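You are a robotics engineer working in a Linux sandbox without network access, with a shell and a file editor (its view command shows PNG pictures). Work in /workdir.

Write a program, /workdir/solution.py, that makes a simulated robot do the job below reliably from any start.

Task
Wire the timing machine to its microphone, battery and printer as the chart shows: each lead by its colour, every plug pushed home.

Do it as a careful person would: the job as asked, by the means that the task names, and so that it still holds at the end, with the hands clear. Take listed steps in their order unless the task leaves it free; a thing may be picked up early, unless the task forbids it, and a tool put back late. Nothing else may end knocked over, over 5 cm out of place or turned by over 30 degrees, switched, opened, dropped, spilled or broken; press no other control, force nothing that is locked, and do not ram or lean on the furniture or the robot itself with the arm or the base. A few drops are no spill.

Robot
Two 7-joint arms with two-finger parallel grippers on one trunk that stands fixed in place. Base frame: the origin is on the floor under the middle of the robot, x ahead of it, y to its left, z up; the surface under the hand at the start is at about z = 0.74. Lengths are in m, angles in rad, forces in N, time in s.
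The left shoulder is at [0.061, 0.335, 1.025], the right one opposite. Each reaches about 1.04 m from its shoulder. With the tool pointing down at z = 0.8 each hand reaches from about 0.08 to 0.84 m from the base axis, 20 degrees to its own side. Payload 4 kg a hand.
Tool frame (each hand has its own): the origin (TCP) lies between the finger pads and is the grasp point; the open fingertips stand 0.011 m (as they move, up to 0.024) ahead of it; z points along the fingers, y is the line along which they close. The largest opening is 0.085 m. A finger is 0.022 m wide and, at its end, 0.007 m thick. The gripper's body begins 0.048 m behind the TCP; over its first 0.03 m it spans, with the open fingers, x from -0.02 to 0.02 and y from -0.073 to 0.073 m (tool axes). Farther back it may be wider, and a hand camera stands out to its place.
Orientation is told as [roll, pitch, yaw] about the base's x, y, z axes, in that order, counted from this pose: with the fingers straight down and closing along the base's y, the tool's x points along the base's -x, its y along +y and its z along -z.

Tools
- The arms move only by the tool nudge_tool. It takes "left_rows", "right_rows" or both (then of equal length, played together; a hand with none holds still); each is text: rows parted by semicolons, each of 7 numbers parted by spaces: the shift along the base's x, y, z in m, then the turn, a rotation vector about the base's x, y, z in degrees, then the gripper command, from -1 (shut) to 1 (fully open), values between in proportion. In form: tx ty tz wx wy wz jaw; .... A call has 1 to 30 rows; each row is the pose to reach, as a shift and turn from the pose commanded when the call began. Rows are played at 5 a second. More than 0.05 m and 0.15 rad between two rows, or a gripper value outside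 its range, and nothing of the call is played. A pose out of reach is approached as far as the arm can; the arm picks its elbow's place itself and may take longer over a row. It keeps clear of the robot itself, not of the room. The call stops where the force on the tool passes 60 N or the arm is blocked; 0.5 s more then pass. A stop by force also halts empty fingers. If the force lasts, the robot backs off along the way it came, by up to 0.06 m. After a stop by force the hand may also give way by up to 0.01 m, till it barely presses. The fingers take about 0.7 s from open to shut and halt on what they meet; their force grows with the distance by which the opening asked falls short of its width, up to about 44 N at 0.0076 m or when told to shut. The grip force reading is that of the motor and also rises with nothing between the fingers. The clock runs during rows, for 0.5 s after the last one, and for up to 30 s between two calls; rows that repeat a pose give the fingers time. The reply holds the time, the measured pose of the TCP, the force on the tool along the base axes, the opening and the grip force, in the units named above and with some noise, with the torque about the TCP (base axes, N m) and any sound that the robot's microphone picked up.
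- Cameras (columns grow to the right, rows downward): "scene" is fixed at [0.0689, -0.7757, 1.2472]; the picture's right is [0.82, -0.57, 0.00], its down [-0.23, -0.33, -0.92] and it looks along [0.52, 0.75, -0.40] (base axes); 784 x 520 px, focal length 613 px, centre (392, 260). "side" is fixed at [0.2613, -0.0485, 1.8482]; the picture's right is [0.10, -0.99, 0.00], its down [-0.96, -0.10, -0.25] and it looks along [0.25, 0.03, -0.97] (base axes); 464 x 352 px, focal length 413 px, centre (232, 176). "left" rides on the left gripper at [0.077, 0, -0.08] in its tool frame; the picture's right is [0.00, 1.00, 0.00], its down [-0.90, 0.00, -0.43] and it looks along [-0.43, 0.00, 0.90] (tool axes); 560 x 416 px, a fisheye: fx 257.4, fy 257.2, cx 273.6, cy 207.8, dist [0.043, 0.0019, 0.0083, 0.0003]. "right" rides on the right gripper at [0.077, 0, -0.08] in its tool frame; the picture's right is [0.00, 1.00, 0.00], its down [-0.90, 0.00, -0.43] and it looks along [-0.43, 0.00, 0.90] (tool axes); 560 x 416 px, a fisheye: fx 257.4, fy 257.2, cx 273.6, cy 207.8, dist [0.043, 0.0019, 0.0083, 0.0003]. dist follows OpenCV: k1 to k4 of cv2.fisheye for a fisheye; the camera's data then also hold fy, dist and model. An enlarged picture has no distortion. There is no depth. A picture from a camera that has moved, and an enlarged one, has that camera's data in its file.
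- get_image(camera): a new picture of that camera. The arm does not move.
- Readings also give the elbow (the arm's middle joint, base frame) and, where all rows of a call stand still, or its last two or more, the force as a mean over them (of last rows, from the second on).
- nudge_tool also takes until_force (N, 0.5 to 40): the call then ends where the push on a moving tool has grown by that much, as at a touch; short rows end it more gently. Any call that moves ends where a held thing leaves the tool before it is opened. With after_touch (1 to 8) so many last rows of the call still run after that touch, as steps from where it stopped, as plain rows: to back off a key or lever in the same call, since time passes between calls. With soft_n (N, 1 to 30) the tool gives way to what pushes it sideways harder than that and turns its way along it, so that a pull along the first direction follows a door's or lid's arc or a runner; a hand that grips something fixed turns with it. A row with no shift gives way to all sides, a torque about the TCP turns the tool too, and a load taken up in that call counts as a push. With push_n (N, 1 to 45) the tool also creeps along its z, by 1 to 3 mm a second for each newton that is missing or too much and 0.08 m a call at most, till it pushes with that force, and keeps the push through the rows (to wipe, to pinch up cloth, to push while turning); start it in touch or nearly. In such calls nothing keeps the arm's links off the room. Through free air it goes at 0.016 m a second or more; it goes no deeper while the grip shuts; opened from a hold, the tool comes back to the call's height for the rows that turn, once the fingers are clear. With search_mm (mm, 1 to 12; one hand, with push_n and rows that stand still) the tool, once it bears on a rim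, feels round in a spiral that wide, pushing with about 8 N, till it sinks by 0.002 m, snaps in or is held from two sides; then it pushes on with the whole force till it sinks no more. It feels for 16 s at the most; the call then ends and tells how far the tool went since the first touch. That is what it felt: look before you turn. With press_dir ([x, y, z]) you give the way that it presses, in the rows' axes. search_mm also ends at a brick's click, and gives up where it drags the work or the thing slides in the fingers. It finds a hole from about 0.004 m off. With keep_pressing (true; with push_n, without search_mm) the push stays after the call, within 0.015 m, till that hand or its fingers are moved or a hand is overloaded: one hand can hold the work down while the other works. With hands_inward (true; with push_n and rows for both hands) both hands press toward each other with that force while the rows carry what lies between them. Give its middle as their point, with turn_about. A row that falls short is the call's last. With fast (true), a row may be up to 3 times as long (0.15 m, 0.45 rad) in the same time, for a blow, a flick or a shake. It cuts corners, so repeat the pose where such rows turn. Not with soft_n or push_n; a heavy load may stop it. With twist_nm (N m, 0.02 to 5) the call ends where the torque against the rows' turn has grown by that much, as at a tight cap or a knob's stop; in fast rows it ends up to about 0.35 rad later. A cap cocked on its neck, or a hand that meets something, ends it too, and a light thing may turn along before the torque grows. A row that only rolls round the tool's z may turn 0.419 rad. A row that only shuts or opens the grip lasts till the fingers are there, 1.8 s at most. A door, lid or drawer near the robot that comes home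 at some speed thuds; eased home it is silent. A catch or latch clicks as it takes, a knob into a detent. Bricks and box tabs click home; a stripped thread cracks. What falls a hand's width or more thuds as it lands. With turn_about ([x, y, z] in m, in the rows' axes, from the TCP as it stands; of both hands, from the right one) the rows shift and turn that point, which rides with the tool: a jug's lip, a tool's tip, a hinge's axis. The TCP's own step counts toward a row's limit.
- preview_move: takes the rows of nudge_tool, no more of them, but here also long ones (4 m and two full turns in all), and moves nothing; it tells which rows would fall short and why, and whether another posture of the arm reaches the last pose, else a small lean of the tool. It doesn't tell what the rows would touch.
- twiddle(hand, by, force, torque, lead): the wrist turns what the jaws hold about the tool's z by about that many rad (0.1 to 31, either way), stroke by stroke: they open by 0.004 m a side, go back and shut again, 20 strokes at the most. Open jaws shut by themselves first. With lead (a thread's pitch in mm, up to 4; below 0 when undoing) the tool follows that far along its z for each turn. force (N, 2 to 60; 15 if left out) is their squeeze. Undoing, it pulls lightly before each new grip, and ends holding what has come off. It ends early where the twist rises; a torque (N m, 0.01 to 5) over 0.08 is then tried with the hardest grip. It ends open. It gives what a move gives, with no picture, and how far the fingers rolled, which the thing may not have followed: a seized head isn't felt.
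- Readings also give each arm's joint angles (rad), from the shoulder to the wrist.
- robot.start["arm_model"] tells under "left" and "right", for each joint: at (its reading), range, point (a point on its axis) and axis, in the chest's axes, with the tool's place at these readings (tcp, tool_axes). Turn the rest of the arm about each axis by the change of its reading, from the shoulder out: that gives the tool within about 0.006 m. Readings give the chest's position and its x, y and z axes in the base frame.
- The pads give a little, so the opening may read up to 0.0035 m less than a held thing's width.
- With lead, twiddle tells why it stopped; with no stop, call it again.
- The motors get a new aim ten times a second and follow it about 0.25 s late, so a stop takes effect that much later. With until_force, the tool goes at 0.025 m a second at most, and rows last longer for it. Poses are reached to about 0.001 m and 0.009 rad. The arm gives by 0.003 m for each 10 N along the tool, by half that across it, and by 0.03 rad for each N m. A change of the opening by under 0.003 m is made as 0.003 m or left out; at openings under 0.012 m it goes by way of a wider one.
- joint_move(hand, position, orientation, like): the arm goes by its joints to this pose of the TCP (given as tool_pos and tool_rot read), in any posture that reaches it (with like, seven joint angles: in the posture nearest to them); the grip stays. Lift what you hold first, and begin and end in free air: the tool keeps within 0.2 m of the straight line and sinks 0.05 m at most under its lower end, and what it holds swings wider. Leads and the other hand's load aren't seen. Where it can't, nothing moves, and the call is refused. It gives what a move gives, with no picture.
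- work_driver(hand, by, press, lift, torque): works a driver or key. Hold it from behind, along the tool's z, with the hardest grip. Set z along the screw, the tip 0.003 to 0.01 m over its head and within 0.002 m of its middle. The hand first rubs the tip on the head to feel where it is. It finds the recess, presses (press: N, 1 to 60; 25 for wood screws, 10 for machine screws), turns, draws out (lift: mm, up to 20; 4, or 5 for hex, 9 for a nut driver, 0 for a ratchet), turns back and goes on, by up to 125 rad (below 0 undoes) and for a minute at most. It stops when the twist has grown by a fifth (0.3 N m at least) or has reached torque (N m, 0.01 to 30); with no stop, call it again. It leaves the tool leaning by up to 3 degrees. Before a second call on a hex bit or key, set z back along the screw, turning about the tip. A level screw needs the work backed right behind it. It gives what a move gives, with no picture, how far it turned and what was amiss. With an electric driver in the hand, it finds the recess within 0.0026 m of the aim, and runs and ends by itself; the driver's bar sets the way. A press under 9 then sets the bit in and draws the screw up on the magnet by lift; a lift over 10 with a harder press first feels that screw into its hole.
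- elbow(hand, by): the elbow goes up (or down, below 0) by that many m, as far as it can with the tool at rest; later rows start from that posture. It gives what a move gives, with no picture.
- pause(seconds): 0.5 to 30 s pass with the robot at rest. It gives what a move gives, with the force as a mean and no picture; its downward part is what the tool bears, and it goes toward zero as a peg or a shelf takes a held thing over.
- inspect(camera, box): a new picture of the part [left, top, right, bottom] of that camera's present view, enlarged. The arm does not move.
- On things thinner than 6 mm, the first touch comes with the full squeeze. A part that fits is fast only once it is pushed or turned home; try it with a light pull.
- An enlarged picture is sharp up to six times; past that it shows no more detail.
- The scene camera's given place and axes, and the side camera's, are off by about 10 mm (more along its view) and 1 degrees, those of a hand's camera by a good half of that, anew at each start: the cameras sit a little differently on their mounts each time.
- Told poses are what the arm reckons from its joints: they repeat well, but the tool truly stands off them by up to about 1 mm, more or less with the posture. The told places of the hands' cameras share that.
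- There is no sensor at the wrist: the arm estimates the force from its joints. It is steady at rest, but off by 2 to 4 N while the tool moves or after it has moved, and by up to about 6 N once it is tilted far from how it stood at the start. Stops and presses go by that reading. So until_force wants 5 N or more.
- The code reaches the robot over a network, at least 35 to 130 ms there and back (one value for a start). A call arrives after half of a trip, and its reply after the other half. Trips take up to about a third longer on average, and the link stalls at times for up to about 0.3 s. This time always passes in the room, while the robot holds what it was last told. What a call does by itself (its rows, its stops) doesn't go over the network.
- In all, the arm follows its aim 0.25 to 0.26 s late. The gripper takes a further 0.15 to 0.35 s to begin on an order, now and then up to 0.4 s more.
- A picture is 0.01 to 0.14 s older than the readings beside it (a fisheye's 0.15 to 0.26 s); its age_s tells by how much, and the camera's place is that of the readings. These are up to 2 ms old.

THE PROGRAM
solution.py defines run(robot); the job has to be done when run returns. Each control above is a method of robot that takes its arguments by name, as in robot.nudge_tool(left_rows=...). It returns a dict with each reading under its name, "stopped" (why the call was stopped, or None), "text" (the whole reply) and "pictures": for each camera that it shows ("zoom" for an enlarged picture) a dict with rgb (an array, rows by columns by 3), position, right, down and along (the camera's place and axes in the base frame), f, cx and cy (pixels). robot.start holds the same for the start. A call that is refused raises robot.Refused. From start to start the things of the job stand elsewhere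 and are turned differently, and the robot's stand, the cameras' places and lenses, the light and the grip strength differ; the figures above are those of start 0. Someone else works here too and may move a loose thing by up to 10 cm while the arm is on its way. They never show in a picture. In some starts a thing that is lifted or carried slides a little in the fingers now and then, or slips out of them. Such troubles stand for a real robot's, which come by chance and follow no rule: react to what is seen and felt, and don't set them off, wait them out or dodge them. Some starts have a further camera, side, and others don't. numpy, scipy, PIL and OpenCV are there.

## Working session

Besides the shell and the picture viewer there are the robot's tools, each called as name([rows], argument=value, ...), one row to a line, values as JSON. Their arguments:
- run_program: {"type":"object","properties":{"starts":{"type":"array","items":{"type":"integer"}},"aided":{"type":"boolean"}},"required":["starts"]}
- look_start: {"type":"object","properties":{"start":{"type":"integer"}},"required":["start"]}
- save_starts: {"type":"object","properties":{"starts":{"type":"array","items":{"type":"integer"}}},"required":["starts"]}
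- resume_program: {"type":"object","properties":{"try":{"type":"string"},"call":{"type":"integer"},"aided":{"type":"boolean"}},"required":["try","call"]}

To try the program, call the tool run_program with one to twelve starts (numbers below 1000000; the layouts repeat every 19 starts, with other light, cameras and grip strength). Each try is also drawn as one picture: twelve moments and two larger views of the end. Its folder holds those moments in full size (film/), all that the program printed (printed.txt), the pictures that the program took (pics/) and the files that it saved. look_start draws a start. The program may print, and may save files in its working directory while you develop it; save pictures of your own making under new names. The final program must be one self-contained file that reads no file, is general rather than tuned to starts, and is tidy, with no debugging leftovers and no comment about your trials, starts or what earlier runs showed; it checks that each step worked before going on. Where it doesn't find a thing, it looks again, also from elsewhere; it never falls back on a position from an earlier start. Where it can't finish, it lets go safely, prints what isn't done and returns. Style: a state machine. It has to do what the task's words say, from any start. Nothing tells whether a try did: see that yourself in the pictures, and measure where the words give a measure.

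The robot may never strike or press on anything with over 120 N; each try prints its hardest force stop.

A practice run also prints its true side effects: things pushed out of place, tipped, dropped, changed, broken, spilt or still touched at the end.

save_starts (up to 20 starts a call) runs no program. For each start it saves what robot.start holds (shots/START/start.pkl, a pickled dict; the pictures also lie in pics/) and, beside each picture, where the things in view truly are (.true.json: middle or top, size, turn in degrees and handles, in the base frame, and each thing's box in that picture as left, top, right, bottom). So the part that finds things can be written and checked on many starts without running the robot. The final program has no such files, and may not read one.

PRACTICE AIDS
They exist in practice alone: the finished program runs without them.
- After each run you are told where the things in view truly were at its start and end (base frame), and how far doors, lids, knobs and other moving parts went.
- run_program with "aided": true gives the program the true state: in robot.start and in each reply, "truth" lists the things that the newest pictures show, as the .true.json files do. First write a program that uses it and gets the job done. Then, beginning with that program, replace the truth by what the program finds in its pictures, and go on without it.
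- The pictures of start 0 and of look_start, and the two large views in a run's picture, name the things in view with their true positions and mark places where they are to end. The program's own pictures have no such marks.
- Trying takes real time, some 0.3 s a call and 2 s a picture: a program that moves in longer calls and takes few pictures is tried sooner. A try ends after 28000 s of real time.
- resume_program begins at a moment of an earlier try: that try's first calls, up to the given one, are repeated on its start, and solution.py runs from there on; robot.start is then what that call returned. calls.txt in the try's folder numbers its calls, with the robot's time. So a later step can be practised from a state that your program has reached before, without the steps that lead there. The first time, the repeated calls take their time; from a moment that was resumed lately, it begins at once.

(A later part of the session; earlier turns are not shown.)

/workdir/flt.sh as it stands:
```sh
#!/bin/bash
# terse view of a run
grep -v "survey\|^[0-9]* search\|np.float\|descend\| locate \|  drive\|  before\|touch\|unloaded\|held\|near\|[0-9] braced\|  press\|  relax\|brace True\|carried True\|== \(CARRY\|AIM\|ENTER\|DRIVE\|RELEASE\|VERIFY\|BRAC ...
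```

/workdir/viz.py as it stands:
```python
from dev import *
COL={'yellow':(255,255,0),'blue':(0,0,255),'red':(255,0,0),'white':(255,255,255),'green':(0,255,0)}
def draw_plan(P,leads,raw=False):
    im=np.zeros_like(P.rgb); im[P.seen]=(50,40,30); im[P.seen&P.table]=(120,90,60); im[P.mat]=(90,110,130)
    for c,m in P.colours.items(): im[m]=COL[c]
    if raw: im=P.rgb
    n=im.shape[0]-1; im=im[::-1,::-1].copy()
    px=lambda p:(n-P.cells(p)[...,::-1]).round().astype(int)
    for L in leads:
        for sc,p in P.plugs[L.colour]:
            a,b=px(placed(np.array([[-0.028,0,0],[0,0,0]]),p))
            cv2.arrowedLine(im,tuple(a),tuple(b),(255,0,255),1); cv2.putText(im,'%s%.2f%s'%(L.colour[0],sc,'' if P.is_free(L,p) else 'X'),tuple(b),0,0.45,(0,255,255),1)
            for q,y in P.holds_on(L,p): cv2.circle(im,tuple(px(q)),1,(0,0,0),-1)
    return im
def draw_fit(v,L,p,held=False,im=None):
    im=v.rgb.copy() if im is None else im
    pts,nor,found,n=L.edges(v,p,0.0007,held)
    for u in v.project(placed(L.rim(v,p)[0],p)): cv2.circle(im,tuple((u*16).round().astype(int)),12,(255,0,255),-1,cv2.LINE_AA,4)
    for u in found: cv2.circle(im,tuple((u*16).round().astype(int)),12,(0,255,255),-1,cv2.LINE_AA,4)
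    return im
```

run_program(starts=[9,3,12], aided=true)

```text
start 9: the program ran to its end; ended at 1041 s after 644 calls; force stops 0; side effects: none; picture: runs/016_start9/film.png
truly, at the start (base frame, m): yellow lead middle [0.469, 0.201, 0.743]; yellow plug middle [0.551, 0.284, 0.746], turned -66.0 degrees; yellow plug middle [0.584, 0.207, 0.746], turned -64.0 degrees; blue lead middle [0.453, 0.091, 0.743]; blue plug middle [0.564, 0.119, 0.746], turned -93.0 degrees; blue plug middle [0.553, 0.05, 0.746], turned -94.0 degrees; red lead middle [0.534, -0.103, 0.743]; red plug middle [0.643, -0.084, 0.746], turned -99.0 degrees; red plug middle [0.629, -0.167, 0.746], turned -105.0 degrees; white lead middle [0.538, -0.095, 0.745]; white plug middle [0.639, -0.05, 0.745], turned -89.0 degrees; white plug middle [0.643, -0.134, 0.745], turned -90.0 degrees; green lead middle [0.521, -0.289, 0.743]; green plug middle [0.634, -0.282, 0.746], turned -109.0 degrees; green plug middle [0.606, -0.362, 0.746], turned -109.0 degrees; timing machine middle [0.754, 0.036, 0.811], turned -96.0 degrees
truly, at the end (base frame, m): yellow lead middle [0.615, 0.2, 0.761]; yellow plug middle [0.728, 0.281, 0.78], turned -75.0 degrees; yellow plug middle [0.703, 0.117, 0.78], turned -96.0 degrees; blue lead middle [0.613, 0.155, 0.762]; blue plug middle [0.733, 0.229, 0.78], turned -75.0 degrees; blue plug middle [0.69, 0.068, 0.78], turned -96.0 degrees; red lead middle [0.586, -0.07, 0.762]; red plug middle [0.683, 0.018, 0.78], turned -94.0 degrees; red plug middle [0.669, -0.123, 0.78], turned -89.0 degrees; white lead middle [0.604, -0.129, 0.767]; white plug middle [0.678, -0.032, 0.779], turned -96.0 degrees; white plug middle [0.697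, -0.264, 0.78], turned -117.0 degrees; green lead middle [0.574, -0.231, 0.761]; green plug middle [0.67, -0.175, 0.78], turned -90.0 degrees; green plug middle [0.675, -0.312, 0.78], turned -116.0 degrees
All ten plugs are home.

start 3: the program ran to its end; ended at 993 s after 636 calls; force stops 0; side effects: none; picture: runs/016_start3/film.png
truly, at the start (base frame, m): yellow lead middle [0.353, 0.326, 0.743]; yellow plug middle [0.469, 0.333, 0.747], turned -108.0 degrees; yellow plug middle [0.443, 0.253, 0.746], turned -108.0 degrees; blue lead middle [0.446, 0.342, 0.743]; blue plug middle [0.558, 0.361, 0.746], turned -102.0 degrees; blue plug middle [0.54, 0.279, 0.746], turned -102.0 degrees; red lead middle [0.446, 0.085, 0.744]; red plug middle [0.536, 0.151, 0.746], turned -78.0 degrees; red plug middle [0.557, 0.07, 0.746], turned -76.0 degrees; white lead middle [0.435, 0.061, 0.743]; white plug middle [0.537, 0.115, 0.745], turned -81.0 degrees; white plug middle [0.539, 0.031, 0.745], turned -84.0 degrees; green lead middle [0.444, -0.131, 0.743]; green plug middle [0.548, -0.088, 0.746], turned -89.0 degrees; green plug middle [0.549, -0.172, 0.746], turned -89.0 degrees; strip printer middle [0.667, -0.138, 0.787], turned -96.0 degrees
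truly, at the end (base frame, m): yellow lead middle [0.522, 0.343, 0.764]; yellow plug middle [0.615, 0.419, 0.78], turned -88.0 degrees; yellow plug middle [0.633, 0.276, 0.78], turned -91.0 degrees; blue lead middle [0.516, 0.292, 0.76]; blue plug middle [0.609, 0.367, 0.78], turned -88.0 degrees; blue plug middle [0.624, 0.226, 0.78], turned -91.0 degrees; red lead middle [0.517, 0.105, 0.761]; red plug middle [0.622, 0.176, 0.78], turned -90.0 degrees; red plug middle [0.609, 0.029, 0.78], turned -89.0 degrees; white lead middle [0.522, 0.019, 0.764]; white plug middle [0.62, 0.125, 0.78], turned -89.0 degrees; white plug middle [0.595, -0.104, 0.78], turned -97.0 degrees; green lead middle [0.501, -0.081, 0.76]; green plug middle [0.609, -0.023, 0.78], turned -89.0 degrees; green plug middle [0.59, -0.156, 0.78], turned -97.0 degrees; microphone stand middle [0.676, 0.395, 0.797], turned -88.0 degrees
All ten plugs are home.

start 12: the program ran to its end; ended at 1256 s after 799 calls; force stops 0; side effects: none; picture: runs/016_start12/film.png
truly, at the start (base frame, m): yellow lead middle [0.372, 0.36, 0.743]; yellow plug middle [0.488, 0.367, 0.746], turned -108.0 degrees; yellow plug middle [0.462, 0.287, 0.746], turned -108.0 degrees; blue lead middle [0.361, 0.176, 0.743]; blue plug middle [0.475, 0.18, 0.746], turned -110.0 degrees; blue plug middle [0.447, 0.101, 0.746], turned -110.0 degrees; red lead middle [0.407, 0.079, 0.744]; red plug middle [0.515, 0.075, 0.746], turned -112.0 degrees; red plug middle [0.484, -0.003, 0.746], turned -112.0 degrees; white lead middle [0.302, 0.005, 0.742]; white plug middle [0.414, 0.003, 0.745], turned -113.0 degrees; white plug middle [0.381, -0.074, 0.745], turned -113.0 degrees; green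 lead middle [0.333, -0.243, 0.743]; green plug middle [0.445, -0.231, 0.746], turned -106.0 degrees; green plug middle [0.422, -0.311, 0.746], turned -106.0 degrees; timing machine middle [0.632, 0.102, 0.811], turned -87.0 degrees
truly, at the end (base frame, m): yellow lead middle [0.486, 0.251, 0.763]; yellow plug middle [0.606, 0.314, 0.78], turned -90.0 degrees; yellow plug middle [0.569, 0.174, 0.78], turned -87.0 degrees; blue lead middle [0.481, 0.192, 0.76]; blue plug middle [0.596, 0.262, 0.78], turned -89.0 degrees; blue plug middle [0.563, 0.124, 0.78], turned -87.0 degrees; red lead middle [0.454, 0.031, 0.761]; red plug middle [0.536, 0.153, 0.749], turned -61.0 degrees; red plug middle [0.55, -0.071, 0.78], turned -90.0 degrees; white lead middle [0.465, -0.083, 0.767]; white plug middle [0.566, 0.024, 0.78], turned -86.0 degrees; white plug middle [0.541, -0.198, 0.78], turned -93.0 degrees; green lead middle [0.445, -0.182, 0.76]; green plug middle [0.551, -0.123, 0.78], turned -89.0 degrees; green plug middle [0.539, -0.25, 0.78], turned -93.0 degrees; microphone stand middle [0.666, 0.288, 0.797], turned -90.0 degrees
Not done: red lead at timing machine 12 V.
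```

```bash
cd /workdir; cp -r src src_v3; ./flt.sh runs/016_start12 60 | grep -v "socket [^N]\|stance\|entry (0, 0)" | cut -c1-120
```

```text
61 9 [-5.12   4.243 -0.301 -4.824 -4.832  4.424] 0.3100 [0.576 0.1   0.047 0.   ]
64 8 [-5.209  4.512 -0.036 -4.874 -5.647  4.167] 0.4700 [0.577 0.1   0.048 0.   ]
67 9 [-5.982  4.786 -0.199 -3.857 -4.848  2.935] 0.4300 [0.577 0.099 0.05  0.   ]
70 9 [-5.941  4.813 -0.204 -3.878 -4.781  2.776] 0.4400 [0.577 0.099 0.05  0.   ]
73 9 [-5.807  5.243 -0.16  -2.337 -5.227  2.868] 0.4500 [0.577 0.099 0.05  0.   ]
76 9 [-5.965  5.441 -0.146 -1.719 -4.714  2.738] 0.4400 [0.577 0.099 0.05  0.   ]
78 == SCAN None None None
88 == INSPECT blue 0 right
93 overhead [ 0.487  0.176  0.746 -0.344  0.   ] 1.0000 True
143 examine blue 0 [-1.012 -0.128  0.022] [-0.006 -0.034] 0.9000
143 == INSPECT yellow 1 left
148 overhead [ 0.466  0.286  0.746 -0.308  0.   ] 1.0000 False
148 == FREE yellow 1 left
148 free [ 0.466  0.286  0.746 -0.308  0.   ] [ 0.471  0.235  0.746 -0.3    0.   ] 22
149 free by left [0.415 0.303 0.746] -0.3167 0.0000 0.0140 0.0000
155 relay gap 0.003
160 == INSPECT yellow 0 left
166 overhead [0.494 0.369 0.746 0.036 0.   ] 1.0000 True
211 examine yellow 0 [0.408 0.101 0.06 ] [-0.002  0.008] 1.0000
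211 == INSPECT green 0 left
216 overhead [ 0.459 -0.234  0.745 -0.286  0.   ] 1.0000 True
262 examine green 0 [0.213 0.034 0.002] [-0.012  0.01 ] 1.0000
262 == INSPECT green 1 left
269 overhead [ 0.434 -0.321  0.745 -0.957  0.   ] 0.9728 True
317 examine green 1 [ 0.318  0.146 -0.053] [-0.007  0.016] 1.0000
317 == INSPECT yellow 1 right
322 overhead [ 0.459  0.203  0.746 -0.886  0.   ] 1.0000 True
370 examine yellow 1 [ 0.358  0.064 -0.124] [-0.002  0.011] 1.0000
370 == SCAN yellow 1 right
372 == INSPECT blue 1 right
379 overhead [ 0.452  0.083  0.746 -1.031  0.   ] 1.0000 True
430 examine blue 1 [-1.156 -0.131 -0.12 ] [-0.009 -0.033] 0.9923
430 == INSPECT red 1 left
435 overhead [ 0.494 -0.012  0.745 -0.773  0.   ] 1.0000 True
479 examine red 1 [ 0.488 -0.067  0.081] [-0.005  0.002] 1.0000
479 == INSPECT red 0 right
483 == SCAN red 0 right
497 == INSPECT white 1 left
502 overhead [ 0.395 -0.08   0.745 -0.409  0.   ] 0.8582 True
545 examine white 1 [ 0.595 -0.275  0.005] [ 0.006 -0.002] 1.0000
545 == INSPECT red 0 right
550 overhead [ 0.559  0.134  0.746  0.149 -0.   ] 0.7534 False
550 == FREE red 0 right
550 free [ 0.559  0.134  0.746  0.149 -0.   ] [0.531 0.081 0.746 0.149 0.   ] 0
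550 NO HOLD
550 == INSPECT red 0 right
555 overhead [ 0.559  0.134  0.746  0.157 -0.001] 0.7483 False
555 == FREE red 0 right
555 free [ 0.559  0.134  0.746  0.157 -0.001] [0.531 0.084 0.746 0.157 0.   ] 0
555 NO HOLD
555 == INSPECT white 0 right
560 overhead [0.435 0.01  0.745 0.967 0.   ] 0.8370 False
560 == FREE white 0 right
560 free [0.435 0.01  0.745 0.967 0.   ] [0.49  0.018 0.745 0.3   0.   ] 32
561 free by right [ 0.405 -0.035  0.745] 1.0197 0.0000 0.0140 0.0000
567 relay gap 0.003
572 == INSPECT white 0 right
578 overhead [0.479 0.03  0.745 0.779 0.   ] 0.9058 True
621 examine white 0 [ 0.065 -0.075  0.015] [ 0.014 -0.006] 0.9375
621 [(6.5, 'red', 0)]
621 == INSPECT red 0 right
628 overhead [ 0.559  0.137  0.746  0.287 -0.001] 0.1973 False
628 == SCAN red 0 right
642 [(19.5, 'red', 0)]
642 == INSPECT red 0 right
649 overhead [ 0.557  0.141  0.745  0.252 -0.   ] 0.9392 False
649 == FREE red 0 right
649 free [ 0.557  0.141  0.745  0.252 -0.   ] [0.531 0.079 0.746 0.252 0.   ] 0
649 NO HOLD
649 [(22.0, 'red', 0)]
649 == INSPECT red 0 right
654 overhead [ 0.557  0.141  0.745  0.257 -0.   ] 0.9320 False
654 == FREE red 0 right
654 free [ 0.557  0.141  0.745  0.257 -0.   ] [0.53  0.082 0.746 0.257 0.   ] 0
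654 NO HOLD
654 [(25.0, 'red', 0)]
654 == INSPECT red 0 right
659 overhead [ 0.557  0.141  0.745  0.257 -0.   ] 0.9320 False
659 == FREE red 0 right
659 free [ 0.557  0.141  0.745  0.257 -0.   ] [0.53  0.081 0.746 0.257 0.   ] 0
659 NO HOLD
659 [(28.0, 'red', 0)]
659 == INSPECT red 0 right
664 overhead [ 0.557  0.142  0.745  0.258 -0.   ] 0.9452 False
664 == FREE red 0 right
664 free [ 0.557  0.142  0.745  0.258 -0.   ] [0.53  0.082 0.746 0.258 0.   ] 0
664 NO HOLD
664 [(31.0, 'red', 0)]
664 == INSPECT red 0 right
669 overhead [ 0.557  0.141  0.745  0.259 -0.   ] 0.9388 False
669 == FREE red 0 right
669 free [ 0.557  0.141  0.745  0.259 -0.   ] [0.53  0.082 0.746 0.259 0.   ] 0
669 NO HOLD
669 [(34.0, 'red', 0)]
669 == INSPECT red 0 right
674 overhead [ 0.558  0.142  0.745  0.258 -0.   ] 0.9384 False
674 == FREE red 0 right
674 free [ 0.558  0.142  0.745  0.258 -0.   ] [0.53  0.082 0.746 0.258 0.   ] 0
674 NO HOLD
674 [(37.0, 'red', 0)]
674 == INSPECT red 0 right
679 overhead [ 0.557  0.141  0.745  0.256 -0.   ] 0.9320 False
679 == FREE red 0 right
679 free [ 0.557  0.141  0.745  0.256 -0.   ] [0.53  0.082 0.746 0.256 0.   ] 0
679 NO HOLD
679 [(40.0, 'red', 0)]
679 == INSPECT red 0 right
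684 overhead [ 0.557  0.142  0.745  0.256 -0.001] 0.9864 False
684 == FREE red 0 right
684 free [ 0.557  0.142  0.745  0.256 -0.001] [0.53  0.082 0.746 0.256 0.   ] 0
684 NO HOLD
684 == CHECK red 0 right
689 examine yellow 0 [ 0.523 -0.136  0.047] [0.002 0.008] 1.0000
690 examine blue 0 [-0.983 -0.304  0.046] [ 0.018 -0.014] 0.9077
693 examine yellow 1 [ 0.647  0.232 -0.125] [-0.004  0.006] 1.0000
694 examine blue 1 [-1.648 -0.176 -0.118] [ 0.013 -0.017] 0.9535
694 == REGRIP blue 1 right
738 examine blue 1 [-6.127 -0.433 -0.239] [ 0.064 -0.025] 0.9225
738 == REGRIP blue 1 right
778 examine blue 1 [ 0.293  0.052 -0.161] [ 0.01  -0.016] 0.9846
778 == CHECK blue 1 right
781 examine yellow 0 [ 0.548 -0.238  0.037] [0.003 0.009] 1.0000
782 examine blue 0 [-0.922 -0.639  0.024] [ 0.022 -0.009] 0.9385
785 examine yellow 1 [ 0.699  0.153 -0.139] [-0.003  0.006] 1.0000
786 examine blue 1 [ 0.444 -0.008 -0.171] [ 0.009 -0.013] 0.9845
787 examine white 0 [ 0.123  0.018 -0.011] [ 0.019 -0.005] 0.9375
792 examine red 1 [ 0.038 -0.182  0.085] [-0.01   0.003] 1.0000
793 examine green 0 [-0.339  0.023 -0.033] [-0.     0.016] 1.0000
796 examine white 1 [ 0.144 -0.103 -0.006] [ 0.    -0.001] 1.0000
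797 examine green 1 [ 0.662 -0.077 -0.04 ] [-0.005  0.02 ] 1.0000
797 == FINISH green 1 right
```

```bash
cd /workdir && for s in 9 3; do ./flt.sh runs/016_start$s 70 | grep -v "socket [^N]\|stance\|entry (0, 0)\|examine\|overhead.*True\|INSPECT" | cut -c1-120; echo; done; for s in 9 3 12; do grep -h "  press" runs/016_start$s/dbg.txt | awk '{printf "%s ", $0; if (NR%2==0) print ""}' | cut -c1-150; done
```

```text
74 plate 0.072 [-1.63 -0.18  2.43]
75 lifting [-0.687 -0.372 -0.013] [ 0.002 -0.437  0.559] [-0.99 -1.1  -9.3 ] 0.072
76 lifting [-0.687 -0.272 -0.013] [ 0.002 -0.434  0.559] [ -2.04  -1.58 -10.78] 0.072
77 lifting [-1.287 -0.072  0.287] [ 0.002 -0.426  0.558] [  1.12  -1.78 -12.18] 0.072
78 lifting [-2.187 -0.072  0.487] [ 0.003 -0.419  0.562] [  3.44  -1.21 -12.54] 0.072
79 moved [-1.268 -0.493  0.487] [ 0.007 -0.427  0.248] [  0.57  -2.89 -15.94] [0.24 0.02 0.12] 0.072
80 moved [-1.168 -0.693  0.587] [ 0.004 -0.429  0.251] [ -0.67  -1.   -15.69] [ 0.27 -0.11  0.31] 0.072
81 moved [ 1.332 -0.493  0.487] [-0.005 -0.443  0.26 ] [ -2.3   -1.41 -14.87] [0.28 0.15 0.06] 0.072
88 == SCAN None None left
570 [(-3.0, 'green', 1)]
620 == CHECK green 1 right
642 == FINISH green 1 right

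481 overhead [ 0.443  0.245  0.746 -1.263  0.   ] 0.6719 False
481 == FREE yellow 1 left
481 free [ 0.443  0.245  0.746 -1.263  0.   ] [ 0.501  0.264  0.746 -0.3    0.   ] 25
482 free by left [0.425 0.304 0.746] -1.3156 3.1416 0.0140 0.0000
488 relay gap 0.003
545 [(3.0, 'yellow', 1)]
550 overhead [ 0.487  0.251  0.746 -1.01   0.   ] 0.9923 False
550 == FREE yellow 1 left
550 free [ 0.487  0.251  0.746 -1.01   0.   ] [ 0.524  0.283  0.746 -0.3    0.   ] 21
551 free by left [0.444 0.317 0.746] -1.0449 0.0000 0.0140 -0.2094
557 relay gap 0.003
562 [(6.0, 'yellow', 1)]
614 == CHECK yellow 1 left
634 == FINISH green 1 left

122   press left [ 7.6  2.9 39.4] [-1.3  0.  -0.5] 177   press right [13.7 -1.7 35.5] [-1.4  0.   0. ] 
229   press right [11.8 -6.5 38.1] [-1.1  0.2 -0.1] 279   press left [10.2  4.  37. ] [-1.5  0.1 -0.2] 
342   press right [14.6  0.5 34.6] [-1.3 -0.6  0. ] 392   press right [15.9 -1.1 36.4] [-1.4 -0.5 -0.2] 
442   press right [ 6.7 -0.1 38.7] [-1.3 -0.1 -0.3] 490   press left [ 4.9  0.5 40.2] [-1.3  0.6  0. ] 
542   press right [ 9.  -1.6 38.9] [-1.  -0.5 -0.2] 595   press left [ 7.1 -6.2 26.5] [-1.1  1.2 -1. ] 
94   press right [ 5.3 -1.6 40. ] [-1.2 -0.1  0. ] 141   press right [ 8.2 -5.1 38.9] [-1.1  0.1 -0.2] 
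191   press left [13.7  2.  37.5] [-1.3  0.3  0.3] 242   press right [ 9.1 -1.9 38.7] [-0.9 -0.2 -0.1] 
291   press left [ 9.1  2.7 38.2] [-1.2  0.   0. ] 339   press left [12.8  0.9 37.5] [-1.   0.4  0.1] 
390   press right [ 2.7 -4.5 30.7] [-1.1 -0.9 -0.7] 448   press left [15.7  0.  36.7] [-0.8 -0.1  0.3] 
519   press right [ 5.2 -3.5 32.5] [-0.8 -0.9 -1. ] 588   press right [ 8.3  0.  38.9] [-1.1 -0.8 -0.6] 
112   press left [ 8.9  1.  39.5] [-1.   0.2  0.2] 186   press right [ 6.1 -2.4 37.1] [-0.7 -1.  -0.6] 
235   press right [ 5.7 -3.1 40.1] [-1.1  0.1 -0.1] 288   press right [ 5.2 -3.3 41. ] [-1.3  0.1 -0.1] 
341   press left [ 6.1  1.6 39.9] [-1.1 -0.1 -0.1] 398   press left [ 9.9  0.8 39.3] [-0.8  0.   0.4] 
454   press right [ 4.7 -3.2 41.1] [-1.3  0.3 -0.4] 521   press right [ 4.3 -4.5 41.1] [-0.8  0.5  0.1] 
597   press left [ 8.   1.7 39.3] [-0.9  0.5 -0.1] 712   press left [11.1  0.1 38.7] [-0.8  0.4  0.6] 
756   press left [ 6.2  2.9 40.4] [-1.1  0.1  0.1] 
```

```bash
cd /workdir && awk '($1>=113 && $1<=143) || ($1>=400 && $1<=430) || ($1>=694 && $1<=778)' runs/016_start12/dbg.txt | grep -v "survey\|==\|brace\|relax" | cut -c1-130
```

```text
113 socket [-0.06   0.568 -0.166] 0.9382
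113 held 0.015 [ 0.436  0.271 -0.926] [0.013 0.768] 1.0000
116   before [-3.277 -0.365 -0.122] [-0.006  0.057]
117 entry (0, 0) [4.91  0.4   0.147] [ 4.982  2.258 -1.06 ] False
117   drive [-8.09   0.4    0.147] [ 4.982  2.258 -1.06 ] [ 9.26  0.79 39.24] False False
118   drive [-5.078  0.198  0.242] [ 5.68   2.711 -0.53 ] [ 9.23  0.77 39.26] False False
119   drive [-4.645  0.266  0.364] [11.571  5.242 -2.82 ] [ 9.6   0.77 38.93] False False
120   drive [-3.713  0.406  0.387] [14.203  4.612 -2.47 ] [ 9.65  0.77 38.93] False False
121   drive [-3.648  0.332  0.332] [18.224  4.377 -3.4  ] [ 9.85  0.75 38.79] False False
122   drive [-3.016  0.185  0.055] [23.279  5.655 -3.36 ] [10.05  0.74 38.63] False False
123   drive [-2.954  0.245  0.101] [26.902  4.958 -3.09 ] [10.2   0.68 38.55] False False
124   drive [-2.837  0.234  0.098] [30.228  6.081 -4.97 ] [10.43  0.69 38.36] False False
125   drive [-2.569  0.331 -0.053] [30.504  4.422 -5.37 ] [10.48  0.6  38.38] False False
126   drive [-2.326  0.279 -0.527] [31.232  4.894 -6.53 ] [10.53  0.59 38.24] False False
127   drive [ 2.321  0.237 -0.977] [29.694  1.769 -4.04 ] [10.17  0.62 39.7 ] True False
130 unloaded [ 0.765  3.993 -1.4  ]
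142 locate microphone 4 [ 0.609  0.288  0.003 -0.   ] [-0.61   0.207  6.421 -0.014] 0.9305 0.2873
143 examine blue 0 [-1.012 -0.128  0.022] [-0.006 -0.034] 0.9000
143 [(np.float64(4.2), 'yellow', 0), (np.float64(0.0), 'yellow', 1), (np.float64(7.5), 'blue', 1), (np.float64(2.0), 'red', 0), (n
402   before [-2.933 -0.287  0.743] [-0.206  0.082]
403 entry (0, 0) [ 5.079  0.002 -0.579] [ 3.527  2.024 -0.52 ] False
403   drive [-7.921  0.002 -0.579] [ 3.527  2.024 -0.52 ] [ 9.96  0.8  39.19] False False
404   drive [-4.601  0.383 -0.579] [ 4.985  1.55  -0.4  ] [ 9.98  0.78 39.15] False False
405   drive [-3.732  0.044 -0.202] [ 9.426  2.256 -1.63 ] [10.15  0.76 38.94] False False
406   drive [-3.016  0.363 -0.599] [14.097  3.13  -3.18 ] [10.33  0.72 38.79] False False
407   drive [-2.978  0.4   -0.568] [19.063  3.92  -3.09 ] [10.47  0.72 38.64] False False
408   drive [-2.058  0.091 -0.336] [24.373  4.382 -2.73 ] [10.65  0.71 38.48] False False
409   drive [-2.028  0.003 -0.303] [29.453  4.845 -4.05 ] [10.8   0.72 38.37] False False
410   drive [-1.69   0.261 -0.574] [30.242  3.233 -4.83 ] [10.81  0.7  38.36] False False
411   drive [ 2.159  0.046 -1.121] [29.42   1.423 -1.35 ] [10.72  0.68 38.39] True False
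412   drive [ 2.333  0.199 -1.355] [30.267  1.34  -3.3  ] [10.79  0.69 38.33] True False
413   drive [ 2.423  0.147 -1.456] [30.792  2.424 -4.47 ] [10.82  0.74 38.33] True False
417 unloaded [-0.431  3.546 -0.64 ]
429 locate timing machine 6 [0.577 0.099 0.049 0.   ] [-0.059 -0.297 -1.349  0.053] 0.9699 0.2303
430 examine blue 1 [-1.156 -0.131 -0.12 ] [-0.009 -0.033] 0.9923
430 [(np.float64(2.0), 'red', 0), (np.float64(1.5), 'red', 1), (np.float64(12.0), 'white', 0), (np.float64(11.5), 'white', 1)]
694 examine blue 1 [-1.648 -0.176 -0.118] [ 0.013 -0.017] 0.9535
700 near [ 1.629  0.445 -0.921] [-0.293  2.284] 1.0000
703 descend [0.159 0.181 0.123] [2.34 0.18 2.25]
705 held 0.015 [0.065 0.344 0.268] [-0.004  0.532] 1.0000
710 touch [ 0.201  0.138 -0.569]
712   press left [11.1  0.1 38.7] [-0.8  0.4  0.6]
712   drive [0.039 0.053 0.227] [-1.085  0.315  1.32 ] [10.86  0.   36.88] False False
713   drive [0.081 0.113 0.254] [ 5.803  3.081 -1.37 ] [11.3   0.1  38.49] False False
714   drive [0.127 0.021 0.286] [10.469  3.296 -1.59 ] [11.42  0.15 38.37] False False
715   drive [1.626 0.235 0.167] [14.676  3.525 -1.99 ] [11.59  0.07 38.21] False False
716   drive [1.683 0.2   0.119] [19.676  3.593 -2.93 ] [11.74  0.06 38.06] False False
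717   drive [1.68  0.341 0.1  ] [25.243  4.183 -2.83 ] [11.94  0.03 37.88] False False
718   drive [ 1.784  0.312 -0.212] [30.739  5.147 -4.26 ] [12.12  0.03 37.68] False False
719   drive [ 1.99   0.521 -0.419] [30.435  2.309 -2.67 ] [12.09  0.01 37.66] False False
720   drive [ 2.224  0.537 -0.694] [31.567  3.113 -5.3  ] [12.12 -0.03 37.62] False False
721   drive [ 2.191  0.412 -1.119] [31.43   0.596 -3.85 ] [12.08 -0.01 37.69] False False
725 unloaded [3.176 0.44  0.54 ]
737 locate timing machine 5 [0.577 0.099 0.048 0.   ] [ 0.043  0.052 -1.936  0.02 ] 0.9516 0.1561
738 examine blue 1 [-6.127 -0.433 -0.239] [ 0.064 -0.025] 0.9225
744 near [ 1.124  0.511 -0.427] [-0.33  1.91] 1.0000
747 descend [-0.251  0.545  0.761] [1.21 0.05 1.82]
749 held 0.015 [-0.089  0.208 -0.739] [ 0.005 -0.192] 1.0000
754 touch [ 0.584  0.159 -0.955]
756   press left [ 6.2  2.9 40.4] [-1.1  0.1  0.1]
756   drive [-5.353  0.349 -0.215] [-1.772 -0.825  0.8  ] [ 5.58  2.53 38.02] False False
757   drive [-5.256  0.328 -0.126] [ 5.372  2.603 -0.17 ] [ 6.53  2.96 40.2 ] False False
758   drive [-4.228  0.196  0.108] [10.69   3.446 -2.46 ] [ 6.81  2.92 39.97] False False
759   drive [-3.184  0.168  0.255] [15.138  3.711 -2.68 ] [ 7.03  2.85 39.83] False False
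760   drive [1.251 0.467 0.078] [15.512  2.551 -2.3  ] [ 6.92  2.87 39.9 ] True False
761   drive [1.291 0.462 0.112] [20.309  3.409 -3.85 ] [ 7.12  2.81 39.65] True False
762   drive [ 1.357  0.51  -0.018] [25.296  3.838 -3.83 ] [ 7.38  2.73 39.51] True False
765 unloaded [ 4.805 -2.686  1.56 ]
777 locate timing machine 5 [0.577 0.099 0.048 0.   ] [ 0.157  0.126 -0.075  0.025] 0.9501 0.1980
778 examine blue 1 [ 0.293  0.052 -0.161] [ 0.01  -0.016] 0.9846
```

```bash
cd /workdir && cat src/c_plug.py; cat fits.py
```

```text
# ---------------------------------------------------------------- the leads

BODY_LENGTH, SLEEVE_LENGTH = 0.028, 0.010
CABLE_OPENING = 0.014
WOOD_TINT = (-52, 10, 0.45, 1.2)


def ring(along, width, height, corner):
    """Points round a cross-section with rounded corners, in a plug's axes."""
    angles = np.radians(np.arange(0, 360, 90)[:, None] + np.linspace(0, 90, 5))
    signs = np.sign(np.stack([np.cos(angles), np.sin(angles)], -1).sum(1, keepdims=True))
    points = signs * [width / 2 - corner, height / 2 - corner] + corner * np.stack([np.cos(angles), np.sin(angles)], -1)
    return np.insert(points.reshape(-1, 2), 0, along, axis=1)


class Lead:
    """A cable with a like plug at each end.

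    A plug's pose is x, y, z of its shoulder (where the metal tip leaves the body), yaw and rise.
    """

    def __init__(self, colour, sockets, body, tip, tint, contrast):
        self.colour, self.sockets = colour, sockets
        self.width, self.height = body[0], body[-1]
        self.tip_length = tip[0]
        self.tint, self.contrast = tint, np.array(contrast, np.float32)
        self.round = len(body) == 1
        if self.round:
            sections = ((0.0, 0.0014), (-0.0007, 0.0), (0.001 - BODY_LENGTH, 0.0), (-BODY_LENGTH, 0.002))
            self.body = np.vstack([ring(s, *(body[0] - less) * np.array([1, 1, 0.5])) for s, less in sections])
            self.grip_width = self.thickness = body[0] * np.cos(np.pi / 8)
        else:
            corner = 0.0019
            self.body = np.vstack([
                ring(end + way * corner * (1 - np.cos(a)), *(np.array(body) - 2 * corner * (1 - np.sin(a))),
                     corner * np.sin(a))
                for end, way in ((0.0, -1), (-BODY_LENGTH, 1)) for a in np.radians([10, 45, 90])])
            self.grip_width, self.thickness = body
        self.sleeve = np.vstack([ring(-BODY_LENGTH, 0.0076, 0.0076, 0.0038),
                                 ring(-BODY_LENGTH - SLEEVE_LENGTH, 0.0056, 0.0056, 0.0028)])
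        self.tip = np.vstack([ring(s, tip[1], tip[-1], tip[-1] / 2) for s in (0.0, tip[0])])
        self.opening = self.width + 0.008

    def shows(self, tint, brightness):
        """Which pixels have this lead's colour, from their tint and brightness against the mat."""
        match = has_hue(tint, *self.tint)
        return match & (brightness > 0.18) if self.colour == "white" else match

    def grip(self, plug, tilt, roll=0.0, above=0.0):
        """The tool pose that holds a plug by its body, with the fingertips short of its shoulder and underside."""
        ahead, below = fingertip_reach(tilt)
        frame = turned(plug[3], plug[4], roll)
        tcp = plug[:3] + frame @ [-ahead - 0.0035, 0.0, below + 0.0012 - self.thickness / 2 + above]
        return tcp, frame @ tool_axes(0.0, tilt)

    def rim(self, view, pose):
        """Points along the body's outline in a view (in the plug's axes), and their outward directions."""
        pixels = view.project(placed(self.body, pose))
        order = cv2.convexHull(pixels.astype(np.float32), clockwise=False, returnPoints=False).ravel()
        order = np.append(order, order[0])
        steps = np.diff(pixels[order], axis=0)
        run = np.append(0, np.cumsum(np.linalg.norm(steps, axis=1)))
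        marks = np.arange(0, run[-1], 0.0006 / view.footprint(pose[:3]))
        side = np.searchsorted(run, marks, "right") - 1
        points = np.stack([np.interp(marks, run, self.body[order, i]) for i in range(3)], -1)
        normals = steps[side][:, ::-1] * [1, -1] / np.linalg.norm(steps[side], axis=1, keepdims=True)
        sleeve = cv2.convexHull(view.project(placed(self.sleeve, pose)).astype(np.float32))
        clear = [cv2.pointPolygonTest(sleeve, (float(u), float(v)), True) * view.footprint(pose[:3]) < -0.0007
                 for u, v in view.project(placed(points, pose))]
        return points[clear], normals[clear]

    def edges(self, view, pose, reach, held):
        """Outline points, outward directions and the pixels of the edges found near them."""
        points, normals = self.rim(view, pose)
        if held:
            bare = (points[:, 0] < 0.002 - BODY_LENGTH) | (abs(points[:, 1]) < self.grip_width / 2 - 0.0015)
            points, normals = points[bare], normals[bare]
        step = 0.0001 / view.footprint(pose[:3])
        offsets = np.arange(-round(reach / 0.0001) - 8, round(reach / 0.0001) + 9) * step
        pixels = view.project(placed(points, pose))
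        logs = np.log(view.rgb + np.float32(100))
        profiles = sum(lookup(logs, (pixels + side * step * normals[:, ::-1] * [1, -1])[:, None]
                              + offsets[:, None] * normals[:, None]) for side in (-2, 0, 2)) / 3
        slopes = -np.gradient(cv2.GaussianBlur(profiles, (17, 1), 2.0), axis=1)[:, 8:-8]
        falls = np.linalg.norm(np.maximum(slopes @ self.contrast.reshape(-1, 3).T, 0.0), axis=-1)
        peaks = (falls * np.exp(-0.5 * np.linspace(-1, 1, falls.shape[1]) ** 2))[:, 1:-1].argmax(1) + 1
        sizes = falls[np.arange(len(peaks)), peaks]
        shifts = [peak + np.clip(vertex(*fall[peak - 1:peak + 2]), -1, 1) for fall, peak in zip(falls, peaks)]
        found = pixels + ((np.array(shifts) + 8) * step + offsets[0])[:, None] * normals
        good = (sizes > max(0.15 * np.percentile(sizes, 80), 0.003)) & view.holds(found, 3)
        return points[good], normals[good], found[good], len(points)

    def fit(self, view, prior, leeway, reaches=(0.003, 0.0015, 0.0007), held=False):
        """Refine a plug's pose on its outline, within a leeway along its own axes.

        Returns the pose and the share of the outline that the view bears out.
        """
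        pose = prior
        for reach in reaches:
            points, normals, found, count = self.edges(view, pose, reach, held)

            def gaps(p):
                return ((view.project(placed(points, p)) - found) * normals).sum(1) * view.footprint(prior[:3])

            def cost(p):
                scaled = gaps(p) / (reach / 3)
                change = np.append((p - prior)[:3] @ turned(prior[3]), (p - prior)[3:])
                return np.append(scaled / (1 + scaled ** 2) ** 0.4, change / leeway * (reaches[-1] / reach))

            pose = least_squares(cost, pose, x_scale=[0.001, 0.001, 0.001, 0.05, 0.05], max_nfev=20).x
        return pose, np.sum(abs(gaps(pose)) < 0.0004) / count


def placed(points, pose):
    """Points in a plug's axes, in the base frame."""
    return points @ turned(pose[3], pose[4]).T + pose[:3]


def make_leads():
    """The five leads, each with the two sockets that the chart gives it, the left one first."""
    machine = "timing machine"
    return [
        Lead("yellow", (("microphone", "SIGNAL"), (machine, "SIGNAL")), (0.014,), (0.030, 0.00635),
             (-78, 9, 0.62, 3.0), (0.5, 0.5, -1.0)),
        Lead("blue", (("microphone", "TURN"), (machine, "TURN")), (0.015, 0.013), (0.013, 0.012, 0.008),
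             (114, 18, 0.17, 3.0), (-0.3, -0.9, 1.0)),
        Lead("red", ((machine, "12 V"), ("battery", "OUT 1")), (0.012,), (0.010, 0.0055),
             (-8, 14, 0.5, 3.0), (1.0, -1.0, 0.0)),
        Lead("white", ((machine, "DATA"), ("printer", "DATA")), (0.016, 0.010), (0.009, 0.012, 0.0045),
             (-38, 25, 0.06, 0.36), ((1.0, 0.0, -1.0), (0.22, 0.22, 0.0))),
        Lead("green", (("battery", "OUT 2"), ("printer", "12 V")), (0.012,), (0.010, 0.0055),
             (-128, 12, 0.42, 3.0), (-0.5, 1.0, -0.5))]


def tint_of(rgb):
    """Red and blue against green, on a log scale."""
    logs = np.log(np.asarray(rgb, np.float32) + 4.0)
    return logs[..., [0, 2]] - logs[..., 1:2]


def has_hue(tint, hue, tolerance, least, most):
    """Which tints lie in a wedge, given by its angle and half width in degrees and its range of strength."""
    along, aside = tint @ heading(np.radians(hue))[:2], tint @ leftward(np.radians(hue))[:2]
    return (along > least) & (along < most) & (abs(aside) < 0.04 + along * np.tan(np.radians(tolerance)))


def backed(pose, by):
    """A plug's pose, drawn back along its heading."""
    return pose - np.append(by * heading(pose[3]), [0.0, 0.0])


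def middle_of(pose):
    return placed(np.array([-BODY_LENGTH / 2, 0.0, 0.0]), pose)


def patch(middle, yaw, along, across):
    """A grid of points a millimetre apart over two ranges from a point, ahead and to the left."""
    s, t = np.meshgrid(np.arange(along[0], along[1] + 1e-4, 0.001), np.arange(across[0], across[1] + 1e-4, 0.001))
    return middle + s[..., None] * heading(yaw) + t[..., None] * leftward(yaw)


class Plan:
    """A view from above, laid flat on the table in cells of a millimetre and sorted by colour."""

    CELL = 0.001
    LEVEL = TABLE + 0.005

    def __init__(self, view, middle, half, mat_tint, leads, solids):
        self.view, self.origin = view, np.array(middle[:2]) - half
        rows, columns = np.indices((round(2 * half / self.CELL),) * 2)
        self.points = np.dstack([self.origin[0] + self.CELL * rows, self.origin[1] + self.CELL * columns,
                                 np.full(rows.shape, self.LEVEL)])
        pixels = view.project(self.points)
        rgb = lookup(cv2.GaussianBlur(view.rgb, (0, 0), 0.3 * self.CELL / view.footprint(self.points[0, 0])), pixels)
        self.seen = view.holds(pixels, 2) & (rgb.max(-1) > 20) & ~self.behind(solids)
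        self.seen[[0, -1]] = self.seen[:, [0, -1]] = False
        tint = tint_of(rgb)
        for _ in range(3):
            near = self.seen & (np.linalg.norm(tint - mat_tint, axis=-1) < 0.12)
            mat_tint = np.median(tint[near], 0) if near.sum() > 500 else mat_tint
        tint -= mat_tint
        light = np.log(rgb.mean(-1, dtype=np.float32) + 4.0)
        brightness = light - cv2.blur(cv2.morphologyEx(light, cv2.MORPH_OPEN, np.ones((25, 25))), (5, 5))
        self.colours = {lead.colour: self.seen & lead.shows(tint, brightness) for lead in leads}
        self.leads = np.any(list(self.colours.values()), 0)
        self.mat = self.seen & (np.linalg.norm(tint, axis=-1) < 0.12) & ~self.leads
        wood = self.seen & has_hue(tint, *WOOD_TINT)
        top = cv2.morphologyEx((self.mat | wood).astype(np.uint8), cv2.MORPH_OPEN, np.ones((7, 7)))
        self.table = cv2.morphologyEx(top, cv2.MORPH_CLOSE, np.ones((41, 41))) > 0
        self.plugs = {lead.colour: self.find_plugs(lead) for lead in leads}
        self.bulky = self.behind([placed(part, pose) for lead in leads for _, pose in self.plugs[lead.colour]
                                  for part in (lead.body, lead.tip)])
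        self.rgb = rgb  #DBG

    def cells(self, points):
        """Row and column where the camera's sight through each point meets the plan."""
        ray = np.asarray(points) - self.view.eye
        spots = self.view.eye + ray * ((self.LEVEL - self.view.eye[2]) / ray[..., 2:])
        return (spots[..., :2] - self.origin) / self.CELL

    def behind(self, solids):
        """The cells that convex things hide, each given by its corners."""
        mask = np.zeros(self.points.shape[:2], np.uint8)
        for corners in solids:
            cv2.fillConvexPoly(mask, cv2.convexHull(np.round(self.cells(corners)[:, ::-1]).astype(np.int32)), 1)
        return mask > 0

    def at(self, image, points):
        """A map's values at points."""
        cells = self.cells(points)
        return lookup(image.astype(np.float32), cells.reshape(1, -1, 2)[..., ::-1]).reshape(cells.shape[:-1])

    def shows(self, pose):
        """Whether a plug at this pose would be in full view."""
        return self.at(self.seen, patch(pose[:3], pose[3], (-0.045, 0.0), (-0.012, 0.012))).mean() > 0.97

    def find_plugs(self, lead):
        """Where a lead's plugs seem to lie: (score, pose), the best first."""
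        own = self.colours[lead.colour]
        others = cv2.dilate((self.leads & ~own).astype(np.uint8), np.ones((3, 3))) > 0
        evidence = np.where(own, 1.0, np.where(others | ~self.seen, 0.45, 0.0)).astype(np.float32)
        mass = cv2.blur(own.astype(np.float32), (11, 11)) * self.table
        along, across = np.meshgrid(np.arange(-0.052, 0.0161, 0.001), np.arange(-0.013, 0.0131, 0.001))
        body = (abs(along + BODY_LENGTH / 2) < BODY_LENGTH / 2) & (abs(across) < lead.width / 2 - 0.0005)
        tail = (along < -BODY_LENGTH) & (abs(across) < 0.0021)
        around = ((abs(across) > np.where(along < -BODY_LENGTH - 0.002, 0.005, lead.width / 2 + 0.0015))
                  | (along > (0.011 if lead.colour == "white" else 0.002)))
        ahead = around & (along > 0) & (abs(across) < 0.004)
        weights = (0.75 * body / body.sum() + 0.25 * tail / tail.sum()
                   - 0.8 * around / around.sum() - 0.1 * ahead / ahead.sum()).astype(np.float32)
        matches = []
        while mass.max() > 0.5 and len(matches) < 600:
            row, column = np.unravel_index(mass.argmax(), mass.shape)
            cv2.circle(mass, (int(column), int(row)), 12, 0, -1)
            for yaw in np.radians(np.arange(-180, 180, 6)):
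                grid = patch(self.points[row, column], yaw, (-0.052, 0.044), (-0.019, 0.019))
                _, score, _, (i, j) = cv2.minMaxLoc(cv2.matchTemplate(self.at(evidence, grid), weights, cv2.TM_CCORR))
                matches.append((score, np.array([*grid[j + 13, i + 52, :2], TABLE + lead.thickness / 2, yaw, 0.0])))
        plugs = []
        for score, pose in sorted(matches, key=lambda match: -match[0]):
            if score < 0.62:
                break
            if not any(overlap(pose, other) for _, other in plugs):
                plugs.append((score, pose))
        return plugs

    def has_room(self, middle, yaw, opening, own):
        """Whether the open fingers can come down on both sides of a thing without meeting another."""
        foreign = cv2.dilate(self.behind([own]).astype(np.uint8), np.ones((5, 5))) == 0
        tips = patch(middle, yaw, (-0.012, 0.012), (-opening / 2 - 0.008, opening / 2 + 0.008))
        links = patch(middle, yaw, (-0.012, 0.012), (-opening / 2 - 0.013, opening / 2 + 0.013))
        return (self.at((self.leads | ~self.seen) & foreign, tips).sum() < 10
                and self.at(self.bulky & foreign, links).sum() < 10)

    def is_covered(self, lead, pose):
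        """Whether another lead lies over a plug or crosses its tip."""
        others = self.leads & ~self.colours[lead.colour]
        body = patch(pose[:3], pose[3], (0.002 - BODY_LENGTH, -0.003), (0.002 - lead.width / 2, lead.width / 2 - 0.002))
        beside = [patch(pose[:3], pose[3], (0.0, lead.tip_length), sorted(side * np.array([0.0085, 0.011])))
                  for side in (-1, 1)]
        return self.at(others, body).sum() > 25 or all(self.at(others, strip).sum() > 4 for strip in beside)

    def is_free(self, lead, pose):
        """Whether a plug can be taken by its body and lifted."""
        own = placed(np.vstack([lead.body, lead.sleeve, lead.tip]), pose)
        return self.has_room(middle_of(pose), pose[3], lead.opening, own) and not self.is_covered(lead, pose)

    def holds_on(self, lead, pose):
        """The places behind a plug where the fingers can take its cable alone: (point, yaw towards the plug)."""
        path = self.trace(lead, pose)
        holds = []
        for i in range(3, len(path) - 3):
            point, ahead = path[i][0], path[i - 3][0] - path[i + 3][0]
            own = [spot + side * leftward(yaw) for spot, yaw in path[max(i - 4, 0):i + 5] for side in (-0.002, 0.002)]
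            yaw = np.arctan2(ahead[1], ahead[0])
            if self.at(self.table, point[None])[0] > 0.5 and self.has_room(point, yaw, CABLE_OPENING, np.array(own)):
                holds.append((point, yaw))
        return holds

    def trace(self, lead, pose):
        """The cable behind a plug: (point, yaw towards the plug) at every 4 mm where it is on top."""
        own = cv2.GaussianBlur(self.colours[lead.colour].astype(np.float32), (0, 0), 1.2)
        point, yaw = placed(np.array([-BODY_LENGTH - SLEEVE_LENGTH, 0.0, 0.0]), pose), pose[3]
        path, missed = [], 0
        for _ in range(40):
            turns = yaw + np.radians(np.arange(-24, 25, 3))
            values = np.array([self.at(own, point - np.outer([0.004, 0.008, 0.012], heading(turn))).mean()
                               - 0.3 * abs(turn - yaw) for turn in turns])
            missed = 0 if values.max() > 0.3 else missed + 1
            yaw = yaw if missed else turns[values.argmax()]
            point = point - 0.004 * heading(yaw)
            if missed > 6:
                break
            if self.at(own, point[None])[0] > 0.5:
                path.append((point, yaw))
        return path


def overlap(pose, other):
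    """Whether two plugs at these poses would take up the same place."""
    line = np.outer(np.linspace(-BODY_LENGTH, 0.0, 6), [1.0, 0.0, 0.0])
    return np.linalg.norm(placed(line, pose)[:, None, :2] - placed(line, other)[None, :, :2], axis=-1).min() < 0.008
import sys
from viz import *
run=sys.argv[1]; idx=[int(a) for a in sys.argv[2:]]
V={v.i:v for v in load(run)}; N=pickle.load(open(run+'/notes.pkl','rb')); L={l.colour:l for l in make_leads()}
ims=[]
for i in idx:
    v=V[i]; im=v.rgb.copy()
    for f in N['fits']:
        if f[0]=='fit' and f[1]==i:
            v.tcp,v.axes,v.eye,v.frame=f[4:8]; im=draw_fit(v,L[f[8]],f[9],f[10],im)
            for u in v.project(placed(L[f[8]].tip,f[9])): cv2.circle(im,tuple((u*16).round().astype(int)),10,(255,0,0),-1,cv2.LINE_AA,4)
    cv2.putText(im,f'{i} {v.tag}',(5,20),0,0.6,(255,0,0),2); ims.append(im)
sheet(ims,3,'v/a.png')
```

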